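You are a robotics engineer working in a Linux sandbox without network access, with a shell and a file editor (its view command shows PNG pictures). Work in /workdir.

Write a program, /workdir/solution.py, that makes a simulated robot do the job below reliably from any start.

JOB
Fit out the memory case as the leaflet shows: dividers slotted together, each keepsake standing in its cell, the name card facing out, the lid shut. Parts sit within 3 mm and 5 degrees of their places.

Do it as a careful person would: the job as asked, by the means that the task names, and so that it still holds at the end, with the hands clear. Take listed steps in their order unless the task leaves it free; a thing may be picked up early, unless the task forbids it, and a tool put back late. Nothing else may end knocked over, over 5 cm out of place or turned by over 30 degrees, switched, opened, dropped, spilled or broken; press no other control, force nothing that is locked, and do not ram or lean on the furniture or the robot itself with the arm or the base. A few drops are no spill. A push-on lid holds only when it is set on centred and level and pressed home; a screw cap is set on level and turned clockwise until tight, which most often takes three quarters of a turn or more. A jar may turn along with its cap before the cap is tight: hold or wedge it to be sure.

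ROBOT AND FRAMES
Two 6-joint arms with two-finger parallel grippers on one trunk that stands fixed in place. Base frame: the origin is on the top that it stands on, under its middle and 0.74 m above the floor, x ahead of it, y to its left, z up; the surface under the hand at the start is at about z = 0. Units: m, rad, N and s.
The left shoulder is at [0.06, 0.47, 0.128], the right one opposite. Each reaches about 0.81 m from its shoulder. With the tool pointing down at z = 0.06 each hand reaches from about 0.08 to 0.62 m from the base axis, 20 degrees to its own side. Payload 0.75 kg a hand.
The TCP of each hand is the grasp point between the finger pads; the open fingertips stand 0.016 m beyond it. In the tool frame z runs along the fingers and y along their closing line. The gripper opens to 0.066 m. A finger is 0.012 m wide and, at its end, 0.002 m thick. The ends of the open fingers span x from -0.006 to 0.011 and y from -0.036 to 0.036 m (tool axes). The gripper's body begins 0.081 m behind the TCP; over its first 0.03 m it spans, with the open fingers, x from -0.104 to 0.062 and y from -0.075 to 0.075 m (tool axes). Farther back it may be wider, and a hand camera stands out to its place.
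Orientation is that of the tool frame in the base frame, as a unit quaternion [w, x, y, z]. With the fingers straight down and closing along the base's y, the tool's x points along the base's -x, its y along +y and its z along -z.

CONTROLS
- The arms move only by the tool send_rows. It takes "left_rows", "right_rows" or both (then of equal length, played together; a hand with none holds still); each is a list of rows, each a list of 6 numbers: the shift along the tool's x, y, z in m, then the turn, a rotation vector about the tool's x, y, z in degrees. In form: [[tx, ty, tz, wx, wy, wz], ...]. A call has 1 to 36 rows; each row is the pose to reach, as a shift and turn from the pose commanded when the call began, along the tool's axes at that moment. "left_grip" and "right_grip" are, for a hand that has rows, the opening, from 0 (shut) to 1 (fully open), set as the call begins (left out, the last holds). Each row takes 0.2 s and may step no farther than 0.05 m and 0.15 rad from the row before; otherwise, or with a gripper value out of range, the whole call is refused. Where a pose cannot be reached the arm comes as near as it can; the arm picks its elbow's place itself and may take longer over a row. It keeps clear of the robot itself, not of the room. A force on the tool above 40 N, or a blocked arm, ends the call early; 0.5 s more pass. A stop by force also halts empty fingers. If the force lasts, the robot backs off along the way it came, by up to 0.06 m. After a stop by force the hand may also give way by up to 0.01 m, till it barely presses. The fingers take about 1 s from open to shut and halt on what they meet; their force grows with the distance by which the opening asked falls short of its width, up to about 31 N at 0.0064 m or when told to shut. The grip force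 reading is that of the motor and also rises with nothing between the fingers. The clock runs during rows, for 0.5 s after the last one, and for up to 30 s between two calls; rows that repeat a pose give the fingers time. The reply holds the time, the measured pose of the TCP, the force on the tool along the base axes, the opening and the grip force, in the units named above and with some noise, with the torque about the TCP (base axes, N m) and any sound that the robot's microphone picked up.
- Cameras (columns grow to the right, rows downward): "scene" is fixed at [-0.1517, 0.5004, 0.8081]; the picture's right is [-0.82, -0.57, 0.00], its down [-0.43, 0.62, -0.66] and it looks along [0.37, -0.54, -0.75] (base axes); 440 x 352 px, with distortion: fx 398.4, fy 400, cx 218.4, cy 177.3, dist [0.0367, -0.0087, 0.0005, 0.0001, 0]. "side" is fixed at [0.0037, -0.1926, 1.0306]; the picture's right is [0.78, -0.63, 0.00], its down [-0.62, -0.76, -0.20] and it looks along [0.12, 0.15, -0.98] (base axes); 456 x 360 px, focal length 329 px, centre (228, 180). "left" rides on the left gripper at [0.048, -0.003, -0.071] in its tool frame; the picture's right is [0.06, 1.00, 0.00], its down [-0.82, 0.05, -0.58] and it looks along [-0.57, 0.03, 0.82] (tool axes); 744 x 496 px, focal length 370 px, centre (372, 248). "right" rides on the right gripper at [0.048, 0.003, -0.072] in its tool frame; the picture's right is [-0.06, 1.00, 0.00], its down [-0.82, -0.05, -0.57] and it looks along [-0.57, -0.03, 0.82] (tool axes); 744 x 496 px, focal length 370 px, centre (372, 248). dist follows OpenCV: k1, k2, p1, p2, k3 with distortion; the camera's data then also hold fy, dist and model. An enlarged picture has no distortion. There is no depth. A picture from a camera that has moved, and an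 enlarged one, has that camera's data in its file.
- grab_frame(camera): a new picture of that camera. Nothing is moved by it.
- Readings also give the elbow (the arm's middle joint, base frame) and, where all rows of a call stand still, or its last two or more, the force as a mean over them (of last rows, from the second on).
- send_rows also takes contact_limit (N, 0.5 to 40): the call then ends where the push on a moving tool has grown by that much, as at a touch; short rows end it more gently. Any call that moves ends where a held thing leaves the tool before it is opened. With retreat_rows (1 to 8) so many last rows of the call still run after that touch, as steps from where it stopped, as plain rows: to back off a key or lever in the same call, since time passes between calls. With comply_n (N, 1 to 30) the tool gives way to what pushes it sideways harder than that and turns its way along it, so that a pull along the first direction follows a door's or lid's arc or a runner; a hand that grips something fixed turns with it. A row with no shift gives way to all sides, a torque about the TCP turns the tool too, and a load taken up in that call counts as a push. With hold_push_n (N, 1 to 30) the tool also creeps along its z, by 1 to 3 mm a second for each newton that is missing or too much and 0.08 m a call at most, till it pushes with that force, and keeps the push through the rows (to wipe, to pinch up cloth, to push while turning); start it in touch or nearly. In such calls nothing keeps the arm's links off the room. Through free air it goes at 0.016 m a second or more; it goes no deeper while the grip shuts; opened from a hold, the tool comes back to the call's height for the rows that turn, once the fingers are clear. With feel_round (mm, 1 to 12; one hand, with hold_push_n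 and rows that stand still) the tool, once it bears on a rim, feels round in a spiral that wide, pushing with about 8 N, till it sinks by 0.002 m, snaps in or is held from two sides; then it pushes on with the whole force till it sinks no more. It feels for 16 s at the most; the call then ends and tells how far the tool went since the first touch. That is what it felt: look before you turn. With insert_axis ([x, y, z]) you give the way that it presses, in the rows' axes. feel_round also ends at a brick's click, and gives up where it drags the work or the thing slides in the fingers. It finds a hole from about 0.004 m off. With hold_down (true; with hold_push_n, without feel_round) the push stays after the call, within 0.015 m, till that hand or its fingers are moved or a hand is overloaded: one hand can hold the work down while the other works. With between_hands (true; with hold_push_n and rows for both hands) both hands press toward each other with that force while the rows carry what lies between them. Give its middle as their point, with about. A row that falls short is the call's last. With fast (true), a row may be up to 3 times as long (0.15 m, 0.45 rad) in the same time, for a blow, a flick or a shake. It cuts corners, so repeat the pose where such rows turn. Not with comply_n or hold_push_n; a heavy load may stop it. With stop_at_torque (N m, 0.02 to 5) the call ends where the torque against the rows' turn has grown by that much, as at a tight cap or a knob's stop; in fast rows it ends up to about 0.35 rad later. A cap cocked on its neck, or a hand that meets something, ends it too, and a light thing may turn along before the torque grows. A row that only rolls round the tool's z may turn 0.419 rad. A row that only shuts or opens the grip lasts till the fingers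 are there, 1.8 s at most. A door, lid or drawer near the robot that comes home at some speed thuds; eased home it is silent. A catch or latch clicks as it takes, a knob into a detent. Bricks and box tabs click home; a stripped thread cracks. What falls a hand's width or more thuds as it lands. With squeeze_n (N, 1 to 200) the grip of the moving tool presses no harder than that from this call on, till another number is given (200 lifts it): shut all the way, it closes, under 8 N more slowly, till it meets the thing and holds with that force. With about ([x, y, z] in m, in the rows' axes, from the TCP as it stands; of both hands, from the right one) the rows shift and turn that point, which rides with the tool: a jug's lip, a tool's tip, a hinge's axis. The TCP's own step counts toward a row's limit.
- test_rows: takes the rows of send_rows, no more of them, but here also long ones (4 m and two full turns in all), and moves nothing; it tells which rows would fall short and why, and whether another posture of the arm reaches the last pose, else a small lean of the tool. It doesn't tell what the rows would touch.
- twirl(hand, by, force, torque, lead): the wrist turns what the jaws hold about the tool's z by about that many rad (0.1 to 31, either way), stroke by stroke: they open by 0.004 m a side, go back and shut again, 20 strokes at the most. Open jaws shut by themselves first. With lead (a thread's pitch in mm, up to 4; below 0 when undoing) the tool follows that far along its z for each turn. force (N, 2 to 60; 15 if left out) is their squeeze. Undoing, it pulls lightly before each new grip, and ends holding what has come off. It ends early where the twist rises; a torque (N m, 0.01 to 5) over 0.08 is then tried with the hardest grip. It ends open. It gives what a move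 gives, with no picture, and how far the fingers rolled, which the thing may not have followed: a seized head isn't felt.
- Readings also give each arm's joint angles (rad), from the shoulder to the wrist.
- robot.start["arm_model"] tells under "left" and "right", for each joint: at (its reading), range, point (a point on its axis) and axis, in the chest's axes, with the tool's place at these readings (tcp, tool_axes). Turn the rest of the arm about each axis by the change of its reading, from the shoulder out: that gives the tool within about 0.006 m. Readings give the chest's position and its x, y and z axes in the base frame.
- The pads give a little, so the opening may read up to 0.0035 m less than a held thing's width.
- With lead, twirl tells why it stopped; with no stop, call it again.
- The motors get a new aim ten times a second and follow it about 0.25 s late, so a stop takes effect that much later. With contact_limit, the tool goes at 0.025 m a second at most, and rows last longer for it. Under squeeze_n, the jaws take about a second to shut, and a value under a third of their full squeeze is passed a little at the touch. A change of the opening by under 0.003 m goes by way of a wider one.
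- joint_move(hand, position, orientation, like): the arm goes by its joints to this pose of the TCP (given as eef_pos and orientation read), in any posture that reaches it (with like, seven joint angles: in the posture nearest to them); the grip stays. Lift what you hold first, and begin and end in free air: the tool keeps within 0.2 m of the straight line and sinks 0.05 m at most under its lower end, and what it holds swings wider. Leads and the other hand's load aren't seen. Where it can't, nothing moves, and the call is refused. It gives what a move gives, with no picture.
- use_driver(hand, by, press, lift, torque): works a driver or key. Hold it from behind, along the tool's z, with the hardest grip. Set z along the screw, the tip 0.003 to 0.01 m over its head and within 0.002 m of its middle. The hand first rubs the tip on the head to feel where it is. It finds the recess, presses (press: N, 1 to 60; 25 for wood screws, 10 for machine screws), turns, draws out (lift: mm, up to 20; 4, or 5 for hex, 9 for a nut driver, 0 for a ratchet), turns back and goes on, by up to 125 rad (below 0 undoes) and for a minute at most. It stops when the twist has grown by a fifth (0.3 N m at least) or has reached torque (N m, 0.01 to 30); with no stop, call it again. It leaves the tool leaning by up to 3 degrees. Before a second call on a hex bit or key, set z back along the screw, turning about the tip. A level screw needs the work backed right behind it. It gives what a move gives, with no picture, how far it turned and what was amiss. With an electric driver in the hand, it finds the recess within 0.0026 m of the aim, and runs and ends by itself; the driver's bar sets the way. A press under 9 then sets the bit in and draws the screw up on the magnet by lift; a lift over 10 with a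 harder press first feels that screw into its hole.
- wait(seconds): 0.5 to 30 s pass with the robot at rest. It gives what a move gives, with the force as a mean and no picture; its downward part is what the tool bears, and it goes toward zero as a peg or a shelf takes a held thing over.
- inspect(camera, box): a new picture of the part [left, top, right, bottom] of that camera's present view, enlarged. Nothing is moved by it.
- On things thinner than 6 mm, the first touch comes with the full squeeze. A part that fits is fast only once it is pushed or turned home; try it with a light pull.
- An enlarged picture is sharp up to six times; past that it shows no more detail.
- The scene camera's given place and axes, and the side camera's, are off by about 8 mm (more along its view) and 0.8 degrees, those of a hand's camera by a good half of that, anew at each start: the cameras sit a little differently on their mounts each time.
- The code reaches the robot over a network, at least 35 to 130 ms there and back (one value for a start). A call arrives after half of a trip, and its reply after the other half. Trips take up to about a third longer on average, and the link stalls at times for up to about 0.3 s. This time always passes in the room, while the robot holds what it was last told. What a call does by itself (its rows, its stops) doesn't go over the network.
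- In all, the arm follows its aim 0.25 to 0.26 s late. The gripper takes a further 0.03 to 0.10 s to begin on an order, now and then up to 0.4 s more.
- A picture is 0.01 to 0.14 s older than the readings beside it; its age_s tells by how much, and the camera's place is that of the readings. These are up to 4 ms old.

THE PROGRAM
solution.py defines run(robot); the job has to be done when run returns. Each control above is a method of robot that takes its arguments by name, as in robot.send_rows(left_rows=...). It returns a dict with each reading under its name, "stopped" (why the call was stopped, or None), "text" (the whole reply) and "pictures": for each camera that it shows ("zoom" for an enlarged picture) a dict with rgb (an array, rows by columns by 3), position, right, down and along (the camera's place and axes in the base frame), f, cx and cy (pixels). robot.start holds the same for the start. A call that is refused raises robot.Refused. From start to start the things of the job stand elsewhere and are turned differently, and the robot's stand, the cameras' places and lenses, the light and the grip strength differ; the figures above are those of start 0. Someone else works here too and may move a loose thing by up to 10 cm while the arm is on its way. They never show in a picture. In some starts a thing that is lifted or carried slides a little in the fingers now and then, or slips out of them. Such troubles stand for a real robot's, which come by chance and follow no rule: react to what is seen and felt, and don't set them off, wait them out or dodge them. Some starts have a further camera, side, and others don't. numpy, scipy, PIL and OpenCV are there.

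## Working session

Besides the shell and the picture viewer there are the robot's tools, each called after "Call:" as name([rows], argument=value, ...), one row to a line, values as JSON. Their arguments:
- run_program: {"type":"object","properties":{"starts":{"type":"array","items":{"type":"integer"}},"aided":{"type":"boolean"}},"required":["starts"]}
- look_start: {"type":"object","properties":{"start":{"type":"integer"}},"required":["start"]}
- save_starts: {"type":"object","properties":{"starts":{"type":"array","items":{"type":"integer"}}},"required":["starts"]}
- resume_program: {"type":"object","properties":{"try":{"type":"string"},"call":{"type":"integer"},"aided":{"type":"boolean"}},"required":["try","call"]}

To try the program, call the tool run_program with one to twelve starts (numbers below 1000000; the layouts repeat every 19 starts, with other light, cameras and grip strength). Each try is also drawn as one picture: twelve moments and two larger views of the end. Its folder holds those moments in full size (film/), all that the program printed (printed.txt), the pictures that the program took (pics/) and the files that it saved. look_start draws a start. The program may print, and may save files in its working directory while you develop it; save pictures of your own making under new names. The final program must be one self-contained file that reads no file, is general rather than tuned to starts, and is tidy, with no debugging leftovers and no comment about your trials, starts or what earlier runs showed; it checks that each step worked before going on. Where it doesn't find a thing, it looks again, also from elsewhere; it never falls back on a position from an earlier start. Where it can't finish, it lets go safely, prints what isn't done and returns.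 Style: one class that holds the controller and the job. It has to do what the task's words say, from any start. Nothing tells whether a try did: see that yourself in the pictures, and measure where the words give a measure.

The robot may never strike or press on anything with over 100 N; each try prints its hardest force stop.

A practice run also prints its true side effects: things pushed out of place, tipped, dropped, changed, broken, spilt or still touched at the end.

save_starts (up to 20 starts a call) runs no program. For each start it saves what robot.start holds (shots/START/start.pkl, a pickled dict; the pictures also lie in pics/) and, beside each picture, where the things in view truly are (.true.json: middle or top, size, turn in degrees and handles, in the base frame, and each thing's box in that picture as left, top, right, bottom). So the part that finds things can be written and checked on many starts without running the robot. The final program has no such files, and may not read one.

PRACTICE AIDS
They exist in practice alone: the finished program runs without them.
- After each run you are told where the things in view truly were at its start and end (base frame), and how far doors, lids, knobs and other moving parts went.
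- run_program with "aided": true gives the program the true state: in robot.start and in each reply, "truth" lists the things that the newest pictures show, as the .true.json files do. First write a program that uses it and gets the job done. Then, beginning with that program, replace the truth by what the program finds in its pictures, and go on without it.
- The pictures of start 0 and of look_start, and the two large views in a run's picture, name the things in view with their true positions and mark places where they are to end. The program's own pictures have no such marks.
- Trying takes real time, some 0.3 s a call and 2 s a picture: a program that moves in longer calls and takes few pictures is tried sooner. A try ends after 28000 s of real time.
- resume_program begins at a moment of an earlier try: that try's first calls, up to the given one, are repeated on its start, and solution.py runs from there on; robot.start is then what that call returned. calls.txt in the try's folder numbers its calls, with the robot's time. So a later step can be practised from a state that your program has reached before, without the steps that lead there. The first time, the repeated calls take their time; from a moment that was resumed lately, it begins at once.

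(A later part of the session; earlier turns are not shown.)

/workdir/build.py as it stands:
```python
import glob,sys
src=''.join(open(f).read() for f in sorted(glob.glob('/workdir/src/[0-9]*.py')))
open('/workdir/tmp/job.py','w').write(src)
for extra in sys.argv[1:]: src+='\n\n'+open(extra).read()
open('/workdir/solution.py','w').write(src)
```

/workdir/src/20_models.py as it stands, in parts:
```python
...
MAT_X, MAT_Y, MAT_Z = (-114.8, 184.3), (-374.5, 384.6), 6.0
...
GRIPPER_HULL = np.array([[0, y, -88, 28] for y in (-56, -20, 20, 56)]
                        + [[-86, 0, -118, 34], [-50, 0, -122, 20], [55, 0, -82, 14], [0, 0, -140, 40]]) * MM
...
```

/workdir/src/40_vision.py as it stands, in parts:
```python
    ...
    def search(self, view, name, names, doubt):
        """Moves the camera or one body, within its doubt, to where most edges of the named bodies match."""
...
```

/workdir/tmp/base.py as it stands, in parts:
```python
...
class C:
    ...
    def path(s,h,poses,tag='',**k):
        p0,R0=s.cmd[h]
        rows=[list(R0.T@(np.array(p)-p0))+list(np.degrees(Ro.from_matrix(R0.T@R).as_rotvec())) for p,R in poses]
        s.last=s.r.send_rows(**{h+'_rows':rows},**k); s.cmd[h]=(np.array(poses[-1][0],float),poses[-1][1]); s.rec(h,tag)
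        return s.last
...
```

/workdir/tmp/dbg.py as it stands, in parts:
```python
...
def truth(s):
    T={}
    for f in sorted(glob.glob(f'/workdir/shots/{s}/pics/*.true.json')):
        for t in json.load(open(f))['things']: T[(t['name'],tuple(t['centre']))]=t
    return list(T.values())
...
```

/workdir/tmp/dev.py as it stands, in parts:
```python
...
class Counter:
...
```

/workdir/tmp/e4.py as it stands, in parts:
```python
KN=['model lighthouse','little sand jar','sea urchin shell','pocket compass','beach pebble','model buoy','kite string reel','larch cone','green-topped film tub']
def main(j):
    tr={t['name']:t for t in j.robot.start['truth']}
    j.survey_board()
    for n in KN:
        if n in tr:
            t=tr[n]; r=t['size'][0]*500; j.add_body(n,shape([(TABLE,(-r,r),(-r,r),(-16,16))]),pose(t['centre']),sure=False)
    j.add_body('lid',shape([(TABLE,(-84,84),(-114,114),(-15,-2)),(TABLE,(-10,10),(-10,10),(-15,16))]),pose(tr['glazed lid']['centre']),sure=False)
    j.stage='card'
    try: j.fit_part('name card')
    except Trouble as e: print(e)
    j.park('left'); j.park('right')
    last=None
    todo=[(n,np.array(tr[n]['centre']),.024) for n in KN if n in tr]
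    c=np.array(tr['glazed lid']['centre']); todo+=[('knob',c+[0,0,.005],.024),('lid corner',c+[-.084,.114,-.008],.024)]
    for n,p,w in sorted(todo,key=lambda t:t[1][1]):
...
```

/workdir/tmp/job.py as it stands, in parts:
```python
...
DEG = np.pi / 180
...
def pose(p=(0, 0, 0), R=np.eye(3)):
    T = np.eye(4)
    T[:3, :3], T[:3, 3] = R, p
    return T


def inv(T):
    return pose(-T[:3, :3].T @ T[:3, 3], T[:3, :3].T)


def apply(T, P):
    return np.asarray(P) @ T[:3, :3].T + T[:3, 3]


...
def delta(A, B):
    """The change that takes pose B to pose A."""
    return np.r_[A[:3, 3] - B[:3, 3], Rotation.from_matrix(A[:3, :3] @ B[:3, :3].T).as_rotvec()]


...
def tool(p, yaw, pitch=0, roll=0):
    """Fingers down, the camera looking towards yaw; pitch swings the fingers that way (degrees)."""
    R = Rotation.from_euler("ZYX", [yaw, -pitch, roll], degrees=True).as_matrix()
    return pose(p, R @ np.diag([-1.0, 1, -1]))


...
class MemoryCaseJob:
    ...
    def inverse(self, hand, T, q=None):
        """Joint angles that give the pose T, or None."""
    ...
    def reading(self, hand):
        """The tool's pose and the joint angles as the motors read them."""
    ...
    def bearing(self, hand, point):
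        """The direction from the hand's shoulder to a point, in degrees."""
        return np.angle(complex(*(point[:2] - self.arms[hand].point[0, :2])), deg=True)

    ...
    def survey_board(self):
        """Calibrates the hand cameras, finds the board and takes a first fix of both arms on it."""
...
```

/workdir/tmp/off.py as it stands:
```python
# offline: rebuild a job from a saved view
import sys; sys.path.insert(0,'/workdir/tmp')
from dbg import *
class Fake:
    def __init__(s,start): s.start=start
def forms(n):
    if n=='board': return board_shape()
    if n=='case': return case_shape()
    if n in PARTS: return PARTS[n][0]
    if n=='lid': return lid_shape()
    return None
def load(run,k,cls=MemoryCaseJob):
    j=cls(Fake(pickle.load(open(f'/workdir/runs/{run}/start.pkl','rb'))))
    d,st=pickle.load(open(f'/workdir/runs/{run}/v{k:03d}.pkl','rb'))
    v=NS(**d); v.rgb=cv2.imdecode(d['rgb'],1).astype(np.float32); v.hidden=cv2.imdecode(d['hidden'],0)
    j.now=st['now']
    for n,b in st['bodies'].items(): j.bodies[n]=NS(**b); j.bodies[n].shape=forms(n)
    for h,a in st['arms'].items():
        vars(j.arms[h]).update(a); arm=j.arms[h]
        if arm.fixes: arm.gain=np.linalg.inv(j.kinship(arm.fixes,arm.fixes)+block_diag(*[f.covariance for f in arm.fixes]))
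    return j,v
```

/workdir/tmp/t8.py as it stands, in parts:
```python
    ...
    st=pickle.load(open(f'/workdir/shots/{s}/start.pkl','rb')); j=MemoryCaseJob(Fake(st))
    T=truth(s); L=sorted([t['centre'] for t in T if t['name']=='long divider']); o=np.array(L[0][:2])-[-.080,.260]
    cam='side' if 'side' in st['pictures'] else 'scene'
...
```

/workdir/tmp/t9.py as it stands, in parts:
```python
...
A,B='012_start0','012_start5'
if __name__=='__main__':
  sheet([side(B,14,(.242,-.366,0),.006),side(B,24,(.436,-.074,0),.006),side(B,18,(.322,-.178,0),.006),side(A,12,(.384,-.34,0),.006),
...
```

View /workdir/tmp/a.png

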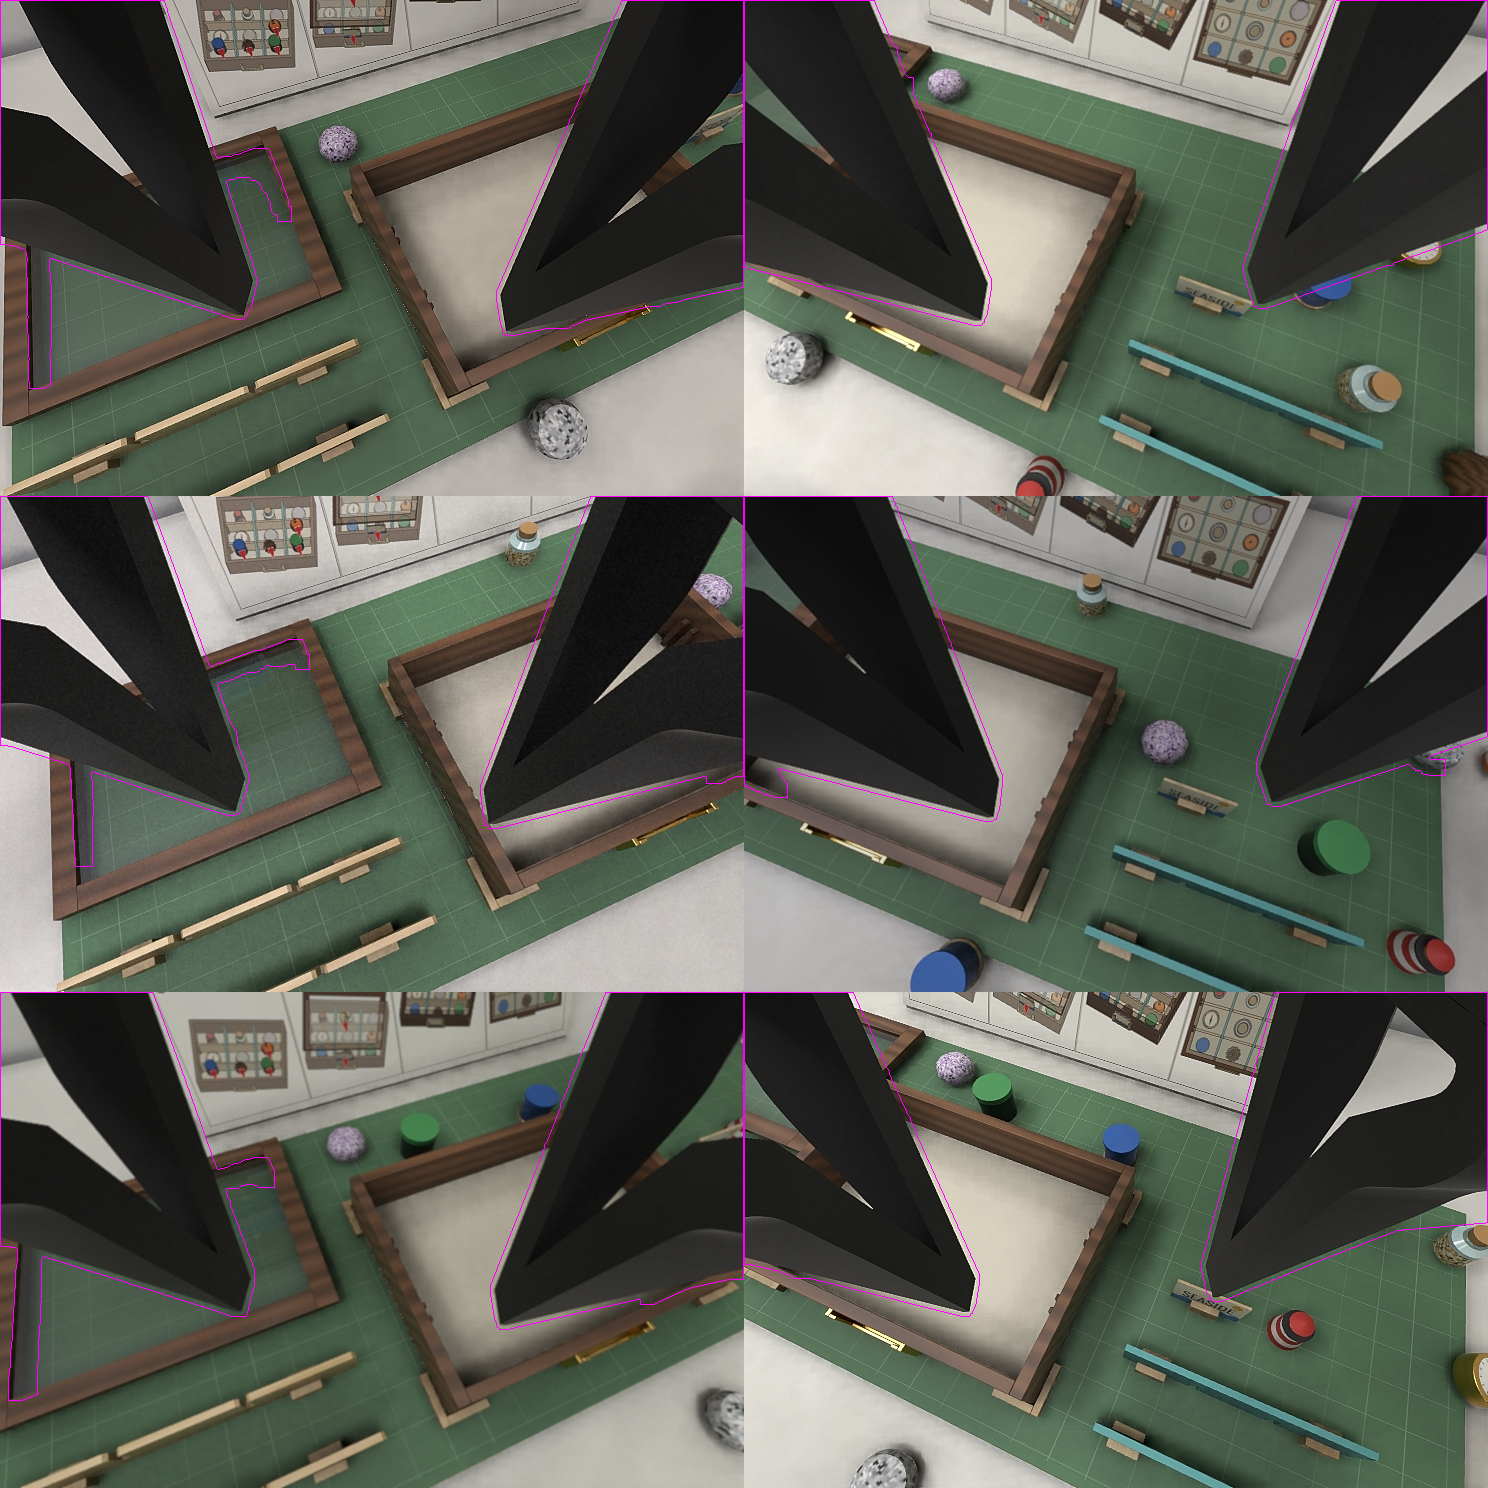

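```bash
cd /workdir; cat > tmp/lay.py <<'E'
import sys; sys.path.insert(0,'/workdir/tmp')
from dbg import *
KN={'model lighthouse':'lighthouse','little sand jar':'jar','sea urchin shell':'shell','pocket compass':'compass','beach pebble':'pebble','model buoy':'buoy','kite string reel':'reel','larch cone':'cone','green-topped film tub':'tub'}
def layout(s):
    T=truth(s)+truth(s+19) if s<19 else truth(s)
    d={}
    for t in T: d.setdefault(t['name'],t)
    L=[t for t in T if t['name']=='long divider']
    x=min(t['centre'][0] for t in L)+.080; y=L[0]['centre'][1]-.260
    return np.array([x,y,0]),d
if __name__=='__main__':
    im=np.full((1000,1300,3),255,np.uint8)
    def px(x,y): return (int(650-y*1000*1.0),int(480-x*1000*1.0))
    def rect(x0,x1,y0,y1,c): cv2.rectangle(im,px(x0/1000,y0/1000),px(x1/1000,y1/1000),c,1)
    rect(*MAT_X,*MAT_Y,(0,150,0)); rect(-84,84,-114,114,(0,0,100)); rect(207,350,-200,216,(100,100,100)); rect(9,177,151,379,(0,0,100))
    for x in (-80,-33): rect(x-2,x+2,155,365,(0,100,200)); rect(x-2,x+2,-305,-155,(200,100,0))
    rect(19,21,-220,-170,(0,0,0))
    for s in range(19):
        o,d=layout(s); line=f'{s:2d} o={o[:2]} '
        for n,k in KN.items():
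            if n in d:
                p=np.array(d[n]['centre'])-o; t=d[n]['tilt']
                line+=f' {k[:3]}({p[0]*1000:4.0f},{p[1]*1000:4.0f}{"/"+str(t) if t else ""})'
                cv2.circle(im,px(*p[:2]),15,(0,0,255) if t else (200,0,0),1); cv2.putText(im,str(s),tuple(np.array(px(*p[:2]))+[-7,4]),0,.35,(0,0,0),1)
            else: line+=f' {k[:3]}(?)'
        p=np.array(d['glazed lid']['centre'])-o; line+=f" lid({p[0]*1000:.0f},{p[1]*1000:.0f},{d['glazed lid']['yaw']},t{d['glazed lid']['tilt']})"
        print(line)
        for c,r in (((0,0),.053),((.06,.47),.115),((.06,-.47),.115)): cv2.circle(im,px(c[0]-o[0],c[1]-o[1]),int(r*1000),(170,170,170),1)
    cv2.imwrite('/workdir/tmp/a.png',im)
E
python3 tmp/lay.py
```

```text
 0 o=[ 0.265 -0.015]  lig(-128,-134/16) jar(   0,-304) she( 137, 106) com( 119,-325) peb(-127,  60/17) buo(-102,-335) ree(  59,-264) con( -27,-368) tub(-201, 158) lid(93,265,-90.0,t0)
 1 o=[ 0.265 -0.015]  lig(  22,-294) jar(-220,-144) she(  74,-158) com( 174,-165) peb( 147, -41) buo( 183,-232) ree(  76,-230) con( 156,-327) tub(-175,  78) lid(93,265,-90.0,t0)
 2 o=[ 0.315 -0.015]  lig(-124,-255/23) jar( 282,-285) she( 119, 104) com( 115,-231) peb(-153,  20) buo(  31,-271) ree(   3,-328) con( 184,  90) tub( 170, -69) lid(93,265,-90.0,t0)
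 3 o=[ 0.315 -0.065]  lig(  26,-254) jar( 141,-362) she( 147,  95) com(  45,-381/17) peb(-156, -54) buo( 147,-297) ree( 120, -88) con( 226,-291) tub( 124,  35) lid(93,265,-90.0,t0)
 4 o=[ 0.265 -0.015]  lig(  55,-147) jar( 141, -30) she(-153,  -2) com( 199,-274/12) peb( 164, -95) buo(  69,-214) ree(-164,-142) con(  70,-372) tub(-153, 138) lid(93,265,-90.0,t0)
 5 o=[ 0.265 -0.015]  lig( -23,-351) jar( 171, -59) she(  57,-163) com(-228,-147) peb( 131,-364) buo( 141,-423) ree(-128, -90/14) con(-162,-156) tub(  19,-290) lid(93,265,-90.0,t0)
 6 o=[ 0.265 -0.015]  lig( 193, -72/29) jar(-160,-274) she(  58,-183) com( 192,-239/17) peb(-127,-195/17) buo( 134,-338) ree( -39,-350) con( 240,-340) tub(  77, 191) lid(155,344,-14.0,t2)
 7 o=[ 0.265 -0.015]  lig( 121,-415) jar(-153,-101) she( 184,-203) com( -34,-346) peb( 147, -41) buo( 129,-236) ree( 269,-268) con( 184,-266) tub( 147,  27) lid(93,265,-90.0,t0)
 8 o=[ 0.265 -0.015]  lig(-123,-277/27) jar( 238,-305) she( 123,  85) com(  10,-339) peb(-146,  68) buo( 126,-171) ree( 145,-231) con( 141,-358) tub( 173, -23) lid(93,265,-90.0,t0)
 9 o=[ 0.265 -0.015]  lig(-156,-142) jar( 161,-345) she( 171, 100) com( -13,-373) peb( 143,-263) buo(  92,-156) ree( 152, -15) con(-163, -17) tub(-149, 111) lid(105,363,96.0,t0)
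10 o=[ 0.265 -0.015]  lig( 167,-136) jar(  78,-275) she( 147,  95) com( 179,-200) peb( 177, -64) buo(-127,-236/22) ree( 249,-302) con(-200,-150) tub( 132,  45) lid(104,313,82.0,t0)
11 o=[ 0.315 -0.065]  lig(-127,-234/17) jar(  -6,-386/19) she( 176,  86) com( -83,-428) peb( 147, -41) buo( 124,-262) ree(-151,-113) con(-141, -54) tub( 128,-115) lid(93,265,-90.0,t0)
12 o=[ 0.265 -0.015]  lig( -20,-343) jar( 133,-271) she(-145,  50) com(  80,-368) peb(  70,-209) buo(  41,-298) ree( 241,-283) con(-125,-229/34) tub( 143,-177) lid(80,323,92.0,t0)
13 o=[ 0.265 -0.015]  lig(-165,-140) jar( 145, -37) she( 136,-100) com(-205,-239) peb( 146,-280) buo( 138,-201) ree( 258,-231) con( 129,-385/36) tub(-156,   3) lid(93,265,-90.0,t0)
14 o=[ 0.265 -0.015]  lig(-125,-231/20) jar(-113,-145) she( 147,  95) com(  15,-258) peb( 180, -51) buo( 136,-296) ree( -45,-336) con( 116,-224) tub( 147,  27) lid(93,265,-90.0,t0)
15 o=[ 0.265 -0.015]  lig( 255,-242) jar(-126,  37/19) she( 147,  95) com( 145,-284) peb( 147, -41) buo(  81,-373) ree(  39,-257) con(-164,-168) tub(-162, 110) lid(71,306,-88.0,t0)
16 o=[ 0.265 -0.065]  lig(  50,-198) jar(-172,-152) she( 155,  66) com( 104,-353) peb( 173,  -5) buo(  20,-370) ree(  96,-273) con(-241,-242) tub( 251,-273) lid(93,265,-90.0,t0)
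17 o=[ 0.265 -0.015]  lig( 173, -29) jar(-275,-197) she( 116, 184) com( -14,-338) peb( 168,-257) buo( 113,-389/13) ree( 122, -72) con( 149,  20) tub(-234, 135) lid(121,336,9.0,t2)
18 o=[ 0.215 -0.015]  lig(-126,  26/19) jar( 266,-276) she( 144, -37) com(  95,-156) peb( 120,-250) buo( 169, -94) ree( 200,-365/13) con(-172,-179) tub( 155,  91) lid(93,265,-90.0,t0)
```

View /workdir/tmp/a.png

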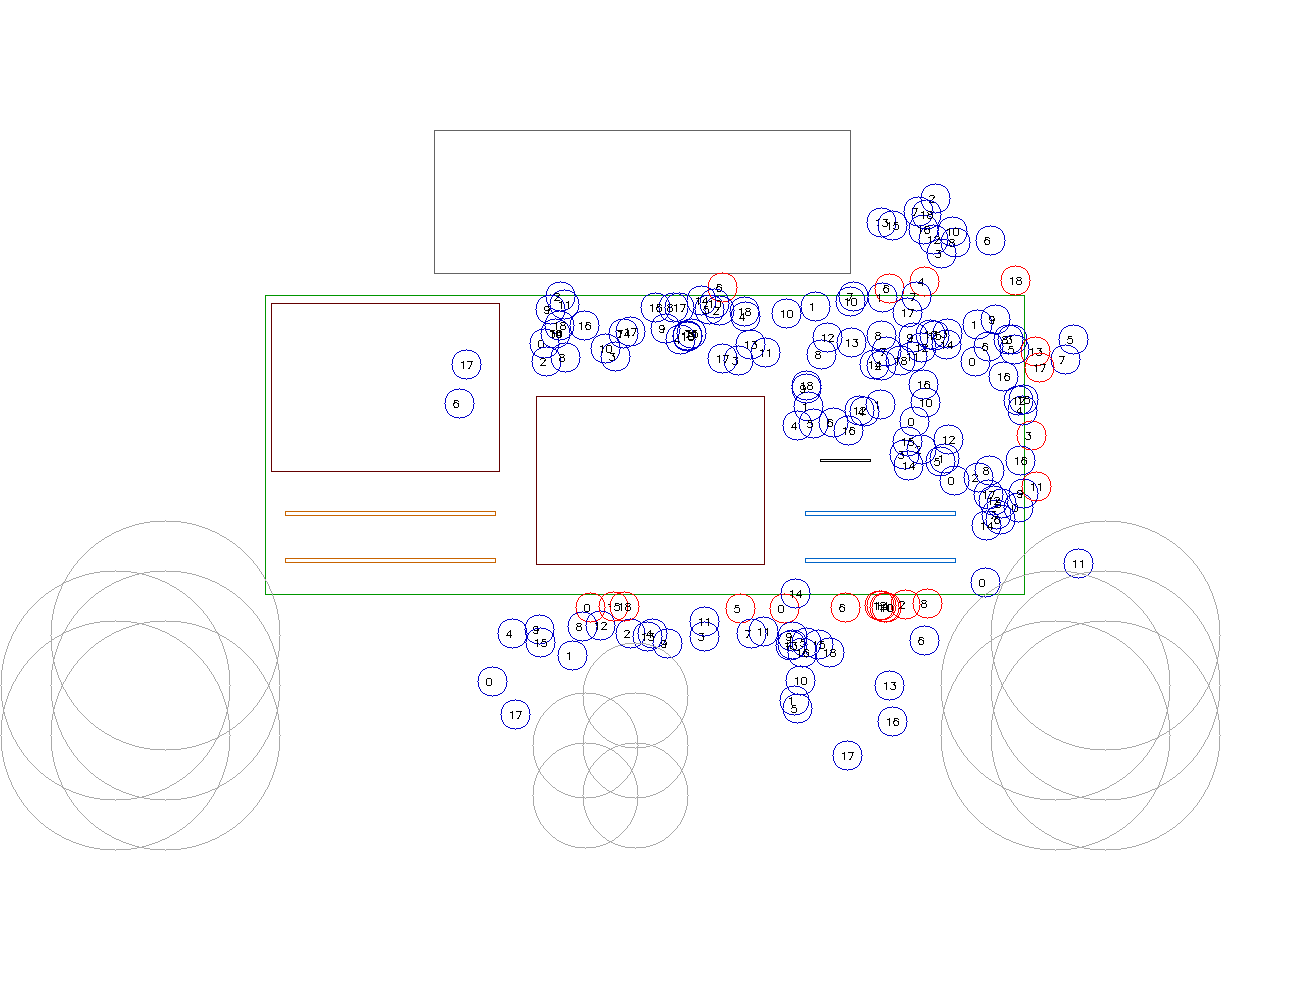

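```bash
cd /workdir; cat > tmp/e5.py <<'E'
def main(j):
    j.survey_board()
    hand='right'; arm=j.arms[hand]; out=[]; shown=0
    rng=np.random.default_rng(int(abs(j.now['left_eef_pos'][0])*1e4))
    while len(out)<450:
        if rng.random()<.7:
            r=rng.uniform(.13,.27); b=rng.uniform(-20,115); p=arm.point[0]*[1,1,0]+[r*np.cos(b*DEG),r*np.sin(b*DEG),rng.choice([.022,.06,.1,.15,.22])]
        else:
            p=np.array([rng.uniform(-.03,.14),rng.uniform(-.2,.05),rng.choice([.022,.06,.1])]); b=j.bearing(hand,p)
        T=tool(p,b+rng.uniform(-130,130),rng.uniform(-35,25),rng.uniform(-20,20)*rng.choice([0,1]))
        q=j.inverse(hand,T)
        if q is None or (q<arm.range[:,0]+.02).any() or (q>arm.range[:,1]-.02).any() or q[4]<.2 or abs(q[3])>1.6: continue
        q0=j.reading(hand)[1]
        far=tool(arm.point[0]*[1,1,0]+[.3*np.cos(b*DEG),.3*np.sin(b*DEG),.15],b)
        ps=[far,pose(far[:3,3] if np.linalg.norm(p[:2])>.2 else p*[1,1,0]+[.1,-.1,.15],T[:3,:3]),T]
        rows=[np.r_[d[:3],d[3:]/DEG].tolist() for d in [delta(inv(arm.aim)@P,np.eye(4)) for P in ps]]
        t=time.time()
        try: r=j.robot.test_rows(right_rows=rows)
        except j.robot.Refused as e: print('refused',e); continue
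        if shown<6: shown+=1; print({k:v for k,v in r.items() if k!='pictures'},time.time()-t)
        out.append((T,q,r['text']))
    pickle.dump(out,open('tests.pkl','wb'))
E
python3 build.py tmp/dev.py tmp/e5.py
```

```text
(no output)
```

Call:
run_program(starts=[0,1], aided=true)

```text
start 0: the program ran to its end; ended at 43 s after 456 calls; force stops 0; side effects: none; picture: runs/013_start0/film.png
truly, at the start (base frame, m): long divider middle [0.185, 0.245, 0.021], turned -90.0 degrees; short divider middle [0.185, -0.245, 0.021], turned -90.0 degrees; long divider middle [0.232, 0.245, 0.021], turned -90.0 degrees; short divider middle [0.232, -0.245, 0.021], turned -90.0 degrees; model lighthouse middle [0.137, -0.149, 0.018], turned 13.0 degrees; little sand jar middle [0.265, -0.319, 0.022], turned 72.0 degrees; sea urchin shell middle [0.402, 0.091, 0.017], turned -29.0 degrees; pocket compass middle [0.384, -0.34, 0.013], turned 33.0 degrees; beach pebble middle [0.138, 0.045, 0.012], turned 6.0 degrees; model buoy middle [0.163, -0.35, 0.021], turned 86.0 degrees; kite string reel middle [0.324, -0.279, 0.019], turned 2.0 degrees; larch cone middle [0.238, -0.383, 0.022], turned -100.0 degrees; green-topped film tub middle [0.064, 0.143, 0.015], turned -105.0 degrees; glazed lid middle [0.358, 0.25, 0.021], turned -90.0 degrees; seaside name card middle [0.285, -0.21, 0.022], turned -90.0 degrees; memory case middle [0.262, -0.015, 0.028], turned -90.0 degrees
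truly, at the end (base frame, m): long divider middle [0.185, 0.245, 0.021], turned -90.0 degrees; short divider middle [0.185, -0.245, 0.021], turned -90.0 degrees; long divider middle [0.232, 0.245, 0.021], turned -90.0 degrees; short divider middle [0.232, -0.245, 0.021], turned -90.0 degrees; model lighthouse middle [0.137, -0.149, 0.018], turned 13.0 degrees; little sand jar middle [0.265, -0.319, 0.022], turned 72.0 degrees; sea urchin shell middle [0.402, 0.091, 0.017], turned -29.0 degrees; pocket compass middle [0.384, -0.34, 0.013], turned 33.0 degrees; beach pebble middle [0.138, 0.045, 0.012], turned 6.0 degrees; model buoy middle [0.163, -0.35, 0.021], turned 86.0 degrees; kite string reel middle [0.324, -0.279, 0.019], turned 2.0 degrees; larch cone middle [0.238, -0.383, 0.022], turned -100.0 degrees; green-topped film tub middle [0.064, 0.143, 0.015], turned -105.0 degrees; glazed lid middle [0.358, 0.25, 0.021], turned -90.0 degrees; seaside name card middle [0.285, -0.21, 0.022], turned -90.0 degrees; pink twine spool middle [0.625, -0.55, 0.025], turned 90.0 degrees
24113464355
{'stopped': None, 'text': 'every row is in reach', 'every row is in reach': '', 'truth': [{'name': 'long divider', 'centre': [0.185, 0.245, 0.021], 'size': [0.211, 0.004, 0.03], 'yaw': -90.0, 'tilt': 0, 'foot_top_z': [0.006, 0.036]}, {'name': 'short divider', 'centre': [0.185, -0.245, 0.021], 'size': [0.151, 0.004, 0.03], 'yaw': -90.0, 'tilt': 0, 'foot_top_z': [0.006, 0.036]}, {'name': 'long divider', 'centre': [0.232, 0.245, 0.021], 'size': [0.211, 0.004, 0.03], 'yaw': -90.0, 'tilt': 0, 'foot_top_z': [0.006, 0.036]}, {'name': 'short divider', 'centre': [0.232, -0.245, 0.021], 'size': [0.151, 0.004, 0.03], 'yaw': -90.0, 'tilt': 0, 'foot_top_z': [0.006, 0.036]}, {'name': 'model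 lighthouse', 'centre': [0.137, -0.149, 0.018], 'size': [0.025, 0.025, 0.031], 'yaw': 13.0, 'tilt': 16, 'foot_top_z': [-0.001, 0.037]}, {'name': 'little sand jar', 'centre': [0.265, -0.319, 0.022], 'size': [0.027, 0.027, 0.031], 'yaw': 72.0, 'tilt': 0, 'foot_top_z': [0.006, 0.037]}, {'name': 'sea urchin shell', 'centre': [0.402, 0.091, 0.017], 'size': [0.035, 0.035, 0.022], 'yaw': -29.0, 'tilt': 0, 'foot_top_z': [0.006, 0.028]}, {'name': 'pocket compass', 'centre': [0.384, -0.34, 0.013], 'size': [0.035, 0.035, 0.014], 'yaw': 33.0, 'tilt': 0, 'foot_top_z': [0.006, 0.02]}, {'name': 'beach pebble', 'centre': [0.138, 0.045, 0.012], 'size': [0.036, 0.036, 0.019], 'yaw': 6.0, 'tilt': 17, 'foot_top_z': [-0.003, 0.027]}, {'name': 'model buoy', 'centre': [0.163, -0.35, 0.021], 'size': [0.031, 0.031, 0.03], 'yaw': 86.0, 'tilt': 0, 'foot_top_z': [0.006, 0.036]}, {'name': 'kite string reel', 'centre': [0.324, -0.279, 0.019], 'size': [0.03, 0.03, 0.026], 'yaw': 2.0, 'tilt': 0, 'foot_top_z': [0.006, 0.032]}, {'name': 'larch cone', 'centre': [0.238, -0.383, 0.022], 'size': [0.03, 0.03, 0.031], 'yaw': -100.0, 'tilt': 0, 'foot_top_z': [0.006, 0.037]}, {'name': 'green-topped film tub', 'centre': [0.064, 0.143, 0.015], 'size': [0.033, 0.033, 0.029], 'yaw': -105.0, 'tilt': 0, 'foot_top_z': [0.0, 0.029]}, {'name': 'glazed lid', 'centre': [0.358, 0.25, 0.021], 'size': [0.228, 0.168, 0.03], 'yaw': -90.0, 'tilt': 0, 'foot_top_z': [0.006, 0.037]}, {'name': 'seaside name card', 'centre': [0.285, -0.21, 0.022], 'size': [0.05, 0.002, 0.032], 'yaw': -90.0, 'tilt': 0, 'foot_top_z': [0.006, 0.038]}, {'name': 'pink twine spool', 'centre': [0.625, -0.55, 0.025], 'size': [0.048, 0.048, 0.05], 'yaw': 90.0, 'tilt': 0, 'foot_top_z': [0.0, 0.05]}]} 0.2021193504333496
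calls 456 views 4 robot time 11.8 real 127

start 1: the program ran to its end; ended at 56 s after 456 calls; force stops 0; side effects: none; picture: runs/013_start1/film.png
truly, at the start (base frame, m): long divider middle [0.185, 0.245, 0.021], turned -90.0 degrees; short divider middle [0.185, -0.245, 0.021], turned -90.0 degrees; long divider middle [0.232, 0.245, 0.021], turned -90.0 degrees; short divider middle [0.232, -0.245, 0.021], turned -90.0 degrees; model lighthouse middle [0.287, -0.309, 0.022], turned -104.0 degrees; little sand jar middle [0.045, -0.159, 0.016], turned 151.0 degrees; sea urchin shell middle [0.339, -0.173, 0.017], turned 20.0 degrees; pocket compass middle [0.439, -0.18, 0.013], turned -63.0 degrees; beach pebble middle [0.412, -0.056, 0.016], turned -110.0 degrees; model buoy middle [0.448, -0.247, 0.021], turned -68.0 degrees; kite string reel middle [0.341, -0.245, 0.019], turned 14.0 degrees; larch cone middle [0.421, -0.342, 0.022], turned -21.0 degrees; green-topped film tub middle [0.09, 0.063, 0.015], turned -133.0 degrees; glazed lid middle [0.358, 0.25, 0.021], turned -90.0 degrees; seaside name card middle [0.285, -0.21, 0.022], turned -90.0 degrees; memory case middle [0.262, -0.015, 0.028], turned -90.0 degrees
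truly, at the end (base frame, m): long divider middle [0.185, 0.245, 0.021], turned -90.0 degrees; short divider middle [0.185, -0.245, 0.021], turned -90.0 degrees; long divider middle [0.232, 0.245, 0.021], turned -90.0 degrees; short divider middle [0.232, -0.245, 0.021], turned -90.0 degrees; model lighthouse middle [0.287, -0.309, 0.022], turned -104.0 degrees; little sand jar middle [0.045, -0.159, 0.016], turned 151.0 degrees; sea urchin shell middle [0.339, -0.173, 0.017], turned 20.0 degrees; pocket compass middle [0.439, -0.18, 0.013], turned -63.0 degrees; beach pebble middle [0.412, -0.056, 0.016], turned -110.0 degrees; model buoy middle [0.448, -0.247, 0.021], turned -68.0 degrees; kite string reel middle [0.341, -0.245, 0.019], turned 14.0 degrees; larch cone middle [0.421, -0.342, 0.022], turned -21.0 degrees; green-topped film tub middle [0.09, 0.063, 0.015], turned -133.0 degrees; glazed lid middle [0.358, 0.25, 0.021], turned -90.0 degrees; seaside name card middle [0.285, -0.21, 0.022], turned -90.0 degrees; folded blue baby top middle [0.404, 0.738, 0.014], turned -91.0 degrees
{'stopped': None, 'text': 'every row is in reach', 'every row is in reach': '', 'truth': [{'name': 'long divider', 'centre': [0.185, 0.245, 0.021], 'size': [0.211, 0.004, 0.03], 'yaw': -90.0, 'tilt': 0, 'foot_top_z': [0.006, 0.036]}, {'name': 'short divider', 'centre': [0.185, -0.245, 0.021], 'size': [0.151, 0.004, 0.03], 'yaw': -90.0, 'tilt': 0, 'foot_top_z': [0.006, 0.036]}, {'name': 'long divider', 'centre': [0.232, 0.245, 0.021], 'size': [0.211, 0.004, 0.03], 'yaw': -90.0, 'tilt': 0, 'foot_top_z': [0.006, 0.036]}, {'name': 'short divider', 'centre': [0.232, -0.245, 0.021], 'size': [0.151, 0.004, 0.03], 'yaw': -90.0, 'tilt': 0, 'foot_top_z': [0.006, 0.036]}, {'name': 'model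 lighthouse', 'centre': [0.287, -0.309, 0.022], 'size': [0.025, 0.025, 0.031], 'yaw': -104.0, 'tilt': 0, 'foot_top_z': [0.006, 0.037]}, {'name': 'little sand jar', 'centre': [0.045, -0.159, 0.016], 'size': [0.027, 0.027, 0.031], 'yaw': 151.0, 'tilt': 0, 'foot_top_z': [0.0, 0.031]}, {'name': 'sea urchin shell', 'centre': [0.339, -0.173, 0.017], 'size': [0.035, 0.035, 0.022], 'yaw': 20.0, 'tilt': 0, 'foot_top_z': [0.006, 0.028]}, {'name': 'pocket compass', 'centre': [0.439, -0.18, 0.013], 'size': [0.035, 0.035, 0.014], 'yaw': -63.0, 'tilt': 0, 'foot_top_z': [0.006, 0.02]}, {'name': 'beach pebble', 'centre': [0.412, -0.056, 0.016], 'size': [0.036, 0.036, 0.019], 'yaw': -110.0, 'tilt': 0, 'foot_top_z': [0.006, 0.025]}, {'name': 'model buoy', 'centre': [0.448, -0.247, 0.021], 'size': [0.031, 0.031, 0.03], 'yaw': -68.0, 'tilt': 0, 'foot_top_z': [0.006, 0.036]}, {'name': 'kite string reel', 'centre': [0.341, -0.245, 0.019], 'size': [0.03, 0.03, 0.026], 'yaw': 14.0, 'tilt': 0, 'foot_top_z': [0.006, 0.032]}, {'name': 'larch cone', 'centre': [0.421, -0.342, 0.022], 'size': [0.03, 0.03, 0.031], 'yaw': -21.0, 'tilt': 0, 'foot_top_z': [0.006, 0.037]}, {'name': 'green-topped film tub', 'centre': [0.09, 0.063, 0.015], 'size': [0.033, 0.033, 0.029], 'yaw': -133.0, 'tilt': 0, 'foot_top_z': [0.0, 0.029]}, {'name': 'glazed lid', 'centre': [0.358, 0.25, 0.021], 'size': [0.228, 0.168, 0.03], 'yaw': -90.0, 'tilt': 0, 'foot_top_z': [0.006, 0.037]}, {'name': 'seaside name card', 'centre': [0.285, -0.21, 0.022], 'size': [0.05, 0.002, 0.032], 'yaw': -90.0, 'tilt': 0, 'foot_top_z': [0.006, 0.038]}, {'name': 'folded blue baby top', 'centre': [0.404, 0.738, 0.014], 'size': [0.163, 0.178, 0.02], 'yaw': -91.0, 'tilt': 0, 'foot_top_z': [0.002, 0.026]}]} 0.23335480690002441
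calls 456 views 4 robot time 11.8 real 134
```

```bash
cd /workdir; cat > tmp/an5.py <<'E'
import sys,re; sys.path.insert(0,'/workdir/tmp')
from off import *
from collections import Counter
j,v=load('013_start0',4); D=[]
for s in (0,1): D+=pickle.load(open(f'runs/013_start{s}/tests.pkl','rb'))
print(Counter(re.sub(r'[\d.]+','N',t)[:230] for _,_,t in D).most_common(12))
arm=j.arms['right']; print(arm.range, arm.point)
rows=[]
for T,q,t in D:
    bad=bool(re.search(r"row 3: the arm would meet",t)); ok='every row' in t
    if not(bad or ok): continue
    B=apply(T,GRIPPER_HULL[:,:3]); g=np.linalg.norm(B[:,:2]-arm.point[0,:2],axis=1)-GRIPPER_HULL[:,3]
    g2=np.linalg.norm(B[:,:2]-np.outer(np.maximum(B[:,2]-.07,0),[-.3,0]),axis=1)-GRIPPER_HULL[:,3]
    rows.append((bad,np.linalg.norm(T[:2,3]-arm.point[0,:2]),T[2,3],g.min(),g.argmin(),B[g.argmin(),2],q[1],q[2],q[4],g2.min(),g2.argmin(),np.linalg.norm(T[:2,3])))
R=np.array(rows); print(len(R),R[:,0].sum())
near=R[R[:,9]>.12]
for r in near[np.argsort(near[:,3])]:
    if r[0] or r[3]<.11: print(r)
print()
far=R[R[:,9]<=.12]
for r in far[np.argsort(far[:,9])][:70]: print(r[[0,2,9,10,11,3]])
E
python3 tmp/an5.py | cut -c1-1500 | awk 'NR<14 || NR%2==0' | head -130
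```

```text
[('every row is in reach', 701), ("right hand would fall short: row N (row N: the arm would meet the robot's body; short by N m and N rad; no clear posture reaches the last pose from here)", 75), ('right hand would fall short: row N, N (row N: joint N at its end (N is at the shoulder); short by N m and N rad; another posture of the arm reaches the last pose)', 47), ("right hand would fall short: row N (row N: the arm would meet the robot's body; short by N m and N rad; no clear posture reaches the last pose from here; it does with the tool turned by [-N, N, -N] rad about the base axes)", 17), ("right hand would fall short: row N (row N: the arm would meet the robot's body; short by N m and N rad; no clear posture reaches the last pose from here; it does with the tool turned by [-N, N, N] rad about the base axes)", 11), ("right hand would fall short: row N (row N: the arm would meet the robot's body; short by N m and N rad; no clear posture reaches the last pose from here; it does with the tool turned by [N, N, -N] rad about the base axes)", 9), ("right hand would fall short: row N (row N: the arm would meet the robot's body; short by N m and N rad; no clear posture reaches the last pose from here; it does with the tool turned by [N, -N, N] rad about the base axes)", 8), ('right hand would fall short: row N, N (row N: joint N at its end (N is at the shoulder); short by N m and N rad; no clear posture reaches the last pose from here)', 6), ("right hand would fall short: row N (
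[[-3.054  3.054]
 [-1.815  1.222]
 [ 0.035  3.107]
 [-3.054  3.054]
 [-1.833  2.199]
 [-3.054  3.054]] [[ 0.06  -0.47   0.08 ]
 [ 0.06  -0.47   0.128]
 [ 0.133 -0.38   0.411]
 [ 0.259 -0.224  0.419]
 [ 0.322 -0.147  0.424]
 [ 0.32  -0.148  0.319]]
834 133.0
[ 0.     0.132  0.22   0.032  0.     0.295 -0.886  2.299  1.635  0.292  3.     0.345]
[ 1.     0.15   0.022  0.04   3.     0.086 -0.556  2.947  0.806  0.376  4.     0.539]
[ 1.     0.133  0.06   0.044  6.     0.122 -0.928  2.882  1.008  0.368  3.     0.453]
[ 1.     0.141  0.022  0.045  0.     0.092 -0.573  2.88   0.803  0.29   3.     0.339]
[ 0.     0.154  0.22   0.046  0.     0.287 -0.906  2.31   1.458  0.488  6.     0.521]
[ 0.     0.139  0.15   0.047  3.     0.227 -0.781  2.5    1.459  0.346  4.     0.475]
[ 1.     0.149  0.06   0.05   0.     0.136 -0.715  2.763  0.932  0.469  6.     0.534]
[ 0.     0.132  0.22   0.052  3.     0.308 -0.758  2.22   1.697  0.426  4.     0.498]
[ 1.     0.144  0.06   0.053  3.     0.142 -0.633  2.727  1.019  0.485  4.     0.552]
[ 0.     0.141  0.22   0.054  0.     0.301 -0.727  2.253  1.728  0.27   3.     0.337]
[ 0.     0.139  0.1    0.055  3.     0.187 -0.678  2.596  1.254  0.286  0.     0.341]
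[ 0.     0.141  0.22   0.058  6.     0.272 -0.918  2.35   1.611  0.34   3.     0.412]
[ 1.     0.146  0.022  0.059  0.     0.098 -0.275  2.767  0.986  0.429  6.     0.442]
[ 1.     0.145  0.06   0.06   4.     0.185 -0.661  2.76   1.021  0.29   3.     0.338]
[ 0.     0.147  0.15   0.06   0.     0.217 -0.908  2.542  1.302  0.464  6.     0.511]
[ 1.     0.169  0.06   0.062  3.     0.128 -0.693  2.793  0.84   0.345  4.     0.482]
[ 1.     0.142  0.022  0.063  6.     0.075 -0.55   2.912  0.848  0.4    3.     0.504]
[ 0.     0.133  0.22   0.065  3.     0.308 -0.739  2.212  1.705  0.437  4.     0.513]
[ 0.     0.16   0.22   0.065  4.     0.343 -0.77   2.267  1.581  0.439  0.     0.51 ]
[ 0.     0.144  0.15   0.065  0.     0.238 -0.718  2.434  1.429  0.447  0.     0.485]
[ 0.     0.156  0.22   0.067  0.     0.305 -0.724  2.205  1.605  0.255  3.     0.327]
[ 1.     0.162  0.06   0.068  3.     0.139 -0.561  2.701  0.983  0.446  4.     0.564]
[ 0.     0.15   0.22   0.068  3.     0.306 -0.798  2.255  1.589  0.274  4.     0.326]
[ 0.     0.152  0.22   0.069  0.     0.308 -0.699  2.191  1.646  0.525  0.     0.558]
[ 1.     0.152  0.022  0.069  0.     0.107 -0.354  2.73   0.885  0.487  6.     0.521]
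[ 0.     0.135  0.1    0.07   0.     0.186 -0.601  2.563  1.315  0.45   0.     0.519]
[ 0.     0.166  0.15   0.07   0.     0.227 -0.663  2.493  1.429  0.29   3.     0.309]
[ 1.     0.143  0.022  0.07   0.     0.116 -0.321  2.709  0.945  0.302  6.     0.35 ]
[ 0.     0.176  0.06   0.071  3.     0.118 -0.467  2.755  1.032  0.255  4.     0.35 ]
[ 1.     0.161  0.022  0.071  0.     0.103 -0.48   2.787  0.714  0.413  6.     0.479]
[ 1.     0.141  0.06   0.072  0.     0.146 -0.72   2.764  0.982  0.437  6.     0.502]
[ 0.     0.178  0.22   0.072  3.     0.288 -0.786  2.273  1.449  0.335  4.     0.371]
[ 0.     0.137  0.1    0.072  6.     0.177 -0.761  2.627  1.209  0.245  4.     0.337]
[ 0.     0.169  0.06   0.073  6.     0.114 -0.809  2.843  0.717  0.246  4.     0.31 ]
[ 0.     0.16   0.1    0.074  0.     0.186 -0.558  2.599  1.272  0.246  3.     0.324]
[ 0.     0.141  0.1    0.074  3.     0.187 -0.796  2.65   1.171  0.411  3.     0.464]
[ 0.     0.167  0.06   0.075  3.     0.141 -0.613  2.766  0.937  0.274  4.     0.325]
[ 0.     0.177  0.1    0.076  3.     0.172 -0.722  2.628  0.995  0.442  4.     0.53 ]
[ 0.     0.163  0.15   0.076  3.     0.235 -0.646  2.421  1.404  0.249  0.     0.311]
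[ 0.     0.142  0.22   0.077  6.     0.302 -0.797  2.272  1.658  0.261  4.     0.332]
[ 1.     0.164  0.022  0.078  0.     0.108 -0.366  2.724  0.816  0.407  6.     0.489]
[ 1.     0.133  0.022  0.078  4.     0.157 -0.349  2.714  0.956  0.405  0.     0.483]
[ 1.     0.14   0.022  0.078  0.     0.121 -0.269  2.648  0.995  0.314  6.     0.381]
[ 0.     0.18   0.22   0.079  0.     0.293 -0.725  2.245  1.503  0.526  0.     0.562]
[ 1.     0.162  0.022  0.079  0.     0.109 -0.404  2.733  0.784  0.242  3.     0.313]
[ 0.     0.173  0.15   0.079  0.     0.229 -0.689  2.431  1.304  0.503  0.     0.563]
[ 1.     0.173  0.022  0.08   3.     0.101 -0.466  2.801  0.651  0.474  3.     0.546]
[ 1.     0.136  0.022  0.081  6.     0.112 -0.348  2.726  0.952  0.216  4.     0.355]
[ 0.     0.137  0.22   0.082  4.     0.357 -0.62   2.173  1.798  0.389  0.     0.434]
[ 0.     0.166  0.1    0.082  6.     0.168 -0.76   2.642  1.041  0.49   3.     0.567]
[ 0.     0.158  0.06   0.084  3.     0.148 -0.526  2.651  1.006  0.457  3.     0.52 ]
[ 0.     0.148  0.15   0.084  6.     0.223 -0.807  2.482  1.349  0.306  3.     0.369]
[ 0.     0.17   0.022  0.084  0.     0.109 -0.371  2.72   0.776  0.27   3.     0.348]
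[ 1.     0.169  0.022  0.084  0.     0.109 -0.37   2.713  0.783  0.355  6.     0.424]
[ 0.     0.17   0.15   0.086  0.     0.235 -0.599  2.39   1.404  0.23   3.     0.306]
[ 0.     0.141  0.1    0.086  6.     0.19  -0.533  2.514  1.329  0.495  3.     0.538]
[ 0.     0.184  0.1    0.087  0.     0.173 -0.742  2.67   0.956  0.343  6.     0.364]
[ 0.     0.195  0.06   0.087  0.     0.127 -0.588  2.726  0.722  0.316  6.     0.37 ]
[ 0.     0.181  0.06   0.088  3.     0.14  -0.52   2.653  0.89   0.266  0.     0.318]
[ 0.     0.147  0.15   0.088  0.     0.237 -0.632  2.396  1.475  0.393  3.     0.422]
[ 0.     0.163  0.22   0.089  6.     0.293 -0.697  2.216  1.616  0.501  3.     0.557]
[ 0.     0.171  0.06   0.09   3.     0.148 -0.489  2.631  0.972  0.233  4.     0.313]
[ 1.     0.157  0.022  0.09   0.     0.098 -0.308  2.704  0.907  0.463  0.     0.559]
[ 0.     0.176  0.15   0.091  3.     0.234 -0.571  2.387  1.405  0.262  0.     0.302]
[ 0.     0.191  0.1    0.091  0.     0.168 -0.534  2.586  1.129  0.244  3.     0.311]
[ 1.     0.134  0.06   0.092  0.     0.143 -0.464  2.634  1.161  0.494  6.     0.531]
[ 0.     0.169  0.15   0.092  6.     0.225 -0.72   2.444  1.297  0.3    4.     0.359]
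[ 0.     0.152  0.1    0.092  6.     0.184 -0.599  2.544  1.23   0.491  6.     0.533]
[ 1.     0.178  0.022  0.092  0.     0.09  -0.498  2.832  0.584  0.308  3.     0.357]
[ 0.     0.165  0.022  0.093  6.     0.101 -0.399  2.727  0.769  0.488  3.     0.553]
[ 0.     0.188  0.06   0.094  0.     0.14  -0.421  2.658  0.975  0.229  3.     0.287]
[ 0.     0.151  0.1    0.094  6.     0.174 -0.618  2.571  1.234  0.418  3.     0.487]
[ 0.     0.183  0.06   0.095  0.     0.144 -0.492  2.661  0.919  0.42   6.     0.5  ]
[ 1.     0.134  0.022  0.095  3.     0.123 -0.272  2.671  1.013  0.223  4.     0.346]
[ 0.     0.161  0.1    0.095  0.     0.195 -0.592  2.58   1.219  0.426  3.     0.497]
[ 1.     0.135  0.022  0.095  3.     0.112 -0.219  2.63   1.049  0.315  4.     0.437]
[ 1.     0.146  0.06   0.096  0.     0.147 -0.484  2.63   1.098  0.291  3.     0.364]
[ 0.     0.176  0.15   0.097  3.     0.237 -0.642  2.401  1.324  0.23   4.     0.3  ]
[ 0.     0.162  0.22   0.097  0.     0.299 -0.528  2.16   1.787  0.569  0.     0.566]
[ 0.     0.165  0.1    0.098  6.     0.183 -0.559  2.521  1.2    0.263  4.     0.33 ]
[ 0.     0.166  0.06   0.099  3.     0.147 -0.434  2.594  1.047  0.46   4.     0.551]
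[ 0.     0.132  0.15   0.099  6.     0.247 -0.466  2.334  1.653  0.265  4.     0.35 ]
[ 0.     0.175  0.1    0.1    3.     0.187 -0.598  2.55   1.121  0.353  4.     0.415]
[ 0.     0.164  0.06   0.1    3.     0.145 -0.366  2.568  1.117  0.224  0.     0.31 ]
[ 0.     0.13   0.1    0.101  6.     0.197 -0.37   2.453  1.471  0.42   3.     0.491]
[ 1.     0.164  0.022  0.101  3.     0.108 -0.259  2.637  0.916  0.283  4.     0.415]
[ 0.     0.171  0.06   0.101  0.     0.154 -0.374  2.549  1.075  0.443  6.     0.501]
[ 0.     0.164  0.22   0.102  6.     0.306 -0.602  2.139  1.682  0.214  4.     0.31 ]
[ 0.     0.178  0.1    0.102  3.     0.186 -0.645  2.587  1.068  0.423  3.     0.473]
[ 0.     0.175  0.1    0.103  4.     0.213 -0.563  2.524  1.147  0.487  0.     0.552]
[ 0.     0.175  0.022  0.103  0.     0.112 -0.178  2.592  0.961  0.208  3.     0.306]
[ 0.     0.182  0.022  0.103  0.     0.104 -0.192  2.619  0.922  0.468  6.     0.494]
[ 0.     0.18   0.22   0.104  0.     0.294 -0.491  2.169  1.753  0.467  6.     0.442]
[ 0.     0.17   0.15   0.105  6.     0.233 -0.599  2.37   1.391  0.43   3.     0.488]
[ 0.     0.218  0.22   0.105  3.     0.277 -0.813  2.366  1.186  0.423  4.     0.558]
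[ 0.     0.182  0.22   0.105  3.     0.307 -0.534  2.115  1.67   0.462  4.     0.498]
[ 0.     0.18   0.1    0.106  3.     0.187 -0.602  2.557  1.088  0.226  4.     0.295]
[ 0.     0.182  0.022  0.106  3.     0.102 -0.279  2.656  0.821  0.335  4.     0.397]
[ 0.     0.187  0.1    0.107  3.     0.188 -0.5    2.485  1.137  0.219  4.     0.297]
[ 0.     0.147  0.15   0.107  3.     0.229 -0.427  2.337  1.641  0.3    4.     0.428]
[ 0.     0.168  0.022  0.107  4.     0.159 -0.189  2.581  0.975  0.364  4.     0.419]
[ 0.     0.138  0.1    0.108  3.     0.181 -0.245  2.427  1.533  0.325  4.     0.458]
[ 0.     0.178  0.22   0.108  0.     0.312 -0.547  2.105  1.664  0.525  6.     0.553]
[ 0.     0.192  0.22   0.109  0.     0.307 -0.536  2.138  1.631  0.239  3.     0.294]
[ 0.     0.187  0.022  0.109  3.     0.109 -0.243  2.608  0.84   0.504  3.     0.581]
[ 1.     0.149  0.06   0.118  3.     0.133 -0.161  2.494  1.325  0.267  4.     0.419]
[ 1.     0.1   -0.035  7.     0.013  0.416]
[ 1.     0.06  -0.029  4.     0.071  0.351]
[ 1.     0.022 -0.027  7.     0.017  0.41 ]
[ 1.     0.06  -0.02   0.     0.051  0.445]
[ 1.     0.1   -0.019  4.     0.133  0.34 ]
[ 1.     0.022 -0.019  4.     0.019  0.388]
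[ 1.     0.1   -0.017  3.     0.064  0.393]
[ 1.     0.1   -0.015  4.     0.072  0.341]
[ 1.     0.1   -0.014  3.     0.041  0.35 ]
[ 1.     0.022 -0.013  4.     0.158  0.309]
[ 1.     0.022 -0.012  4.     0.042  0.354]
```

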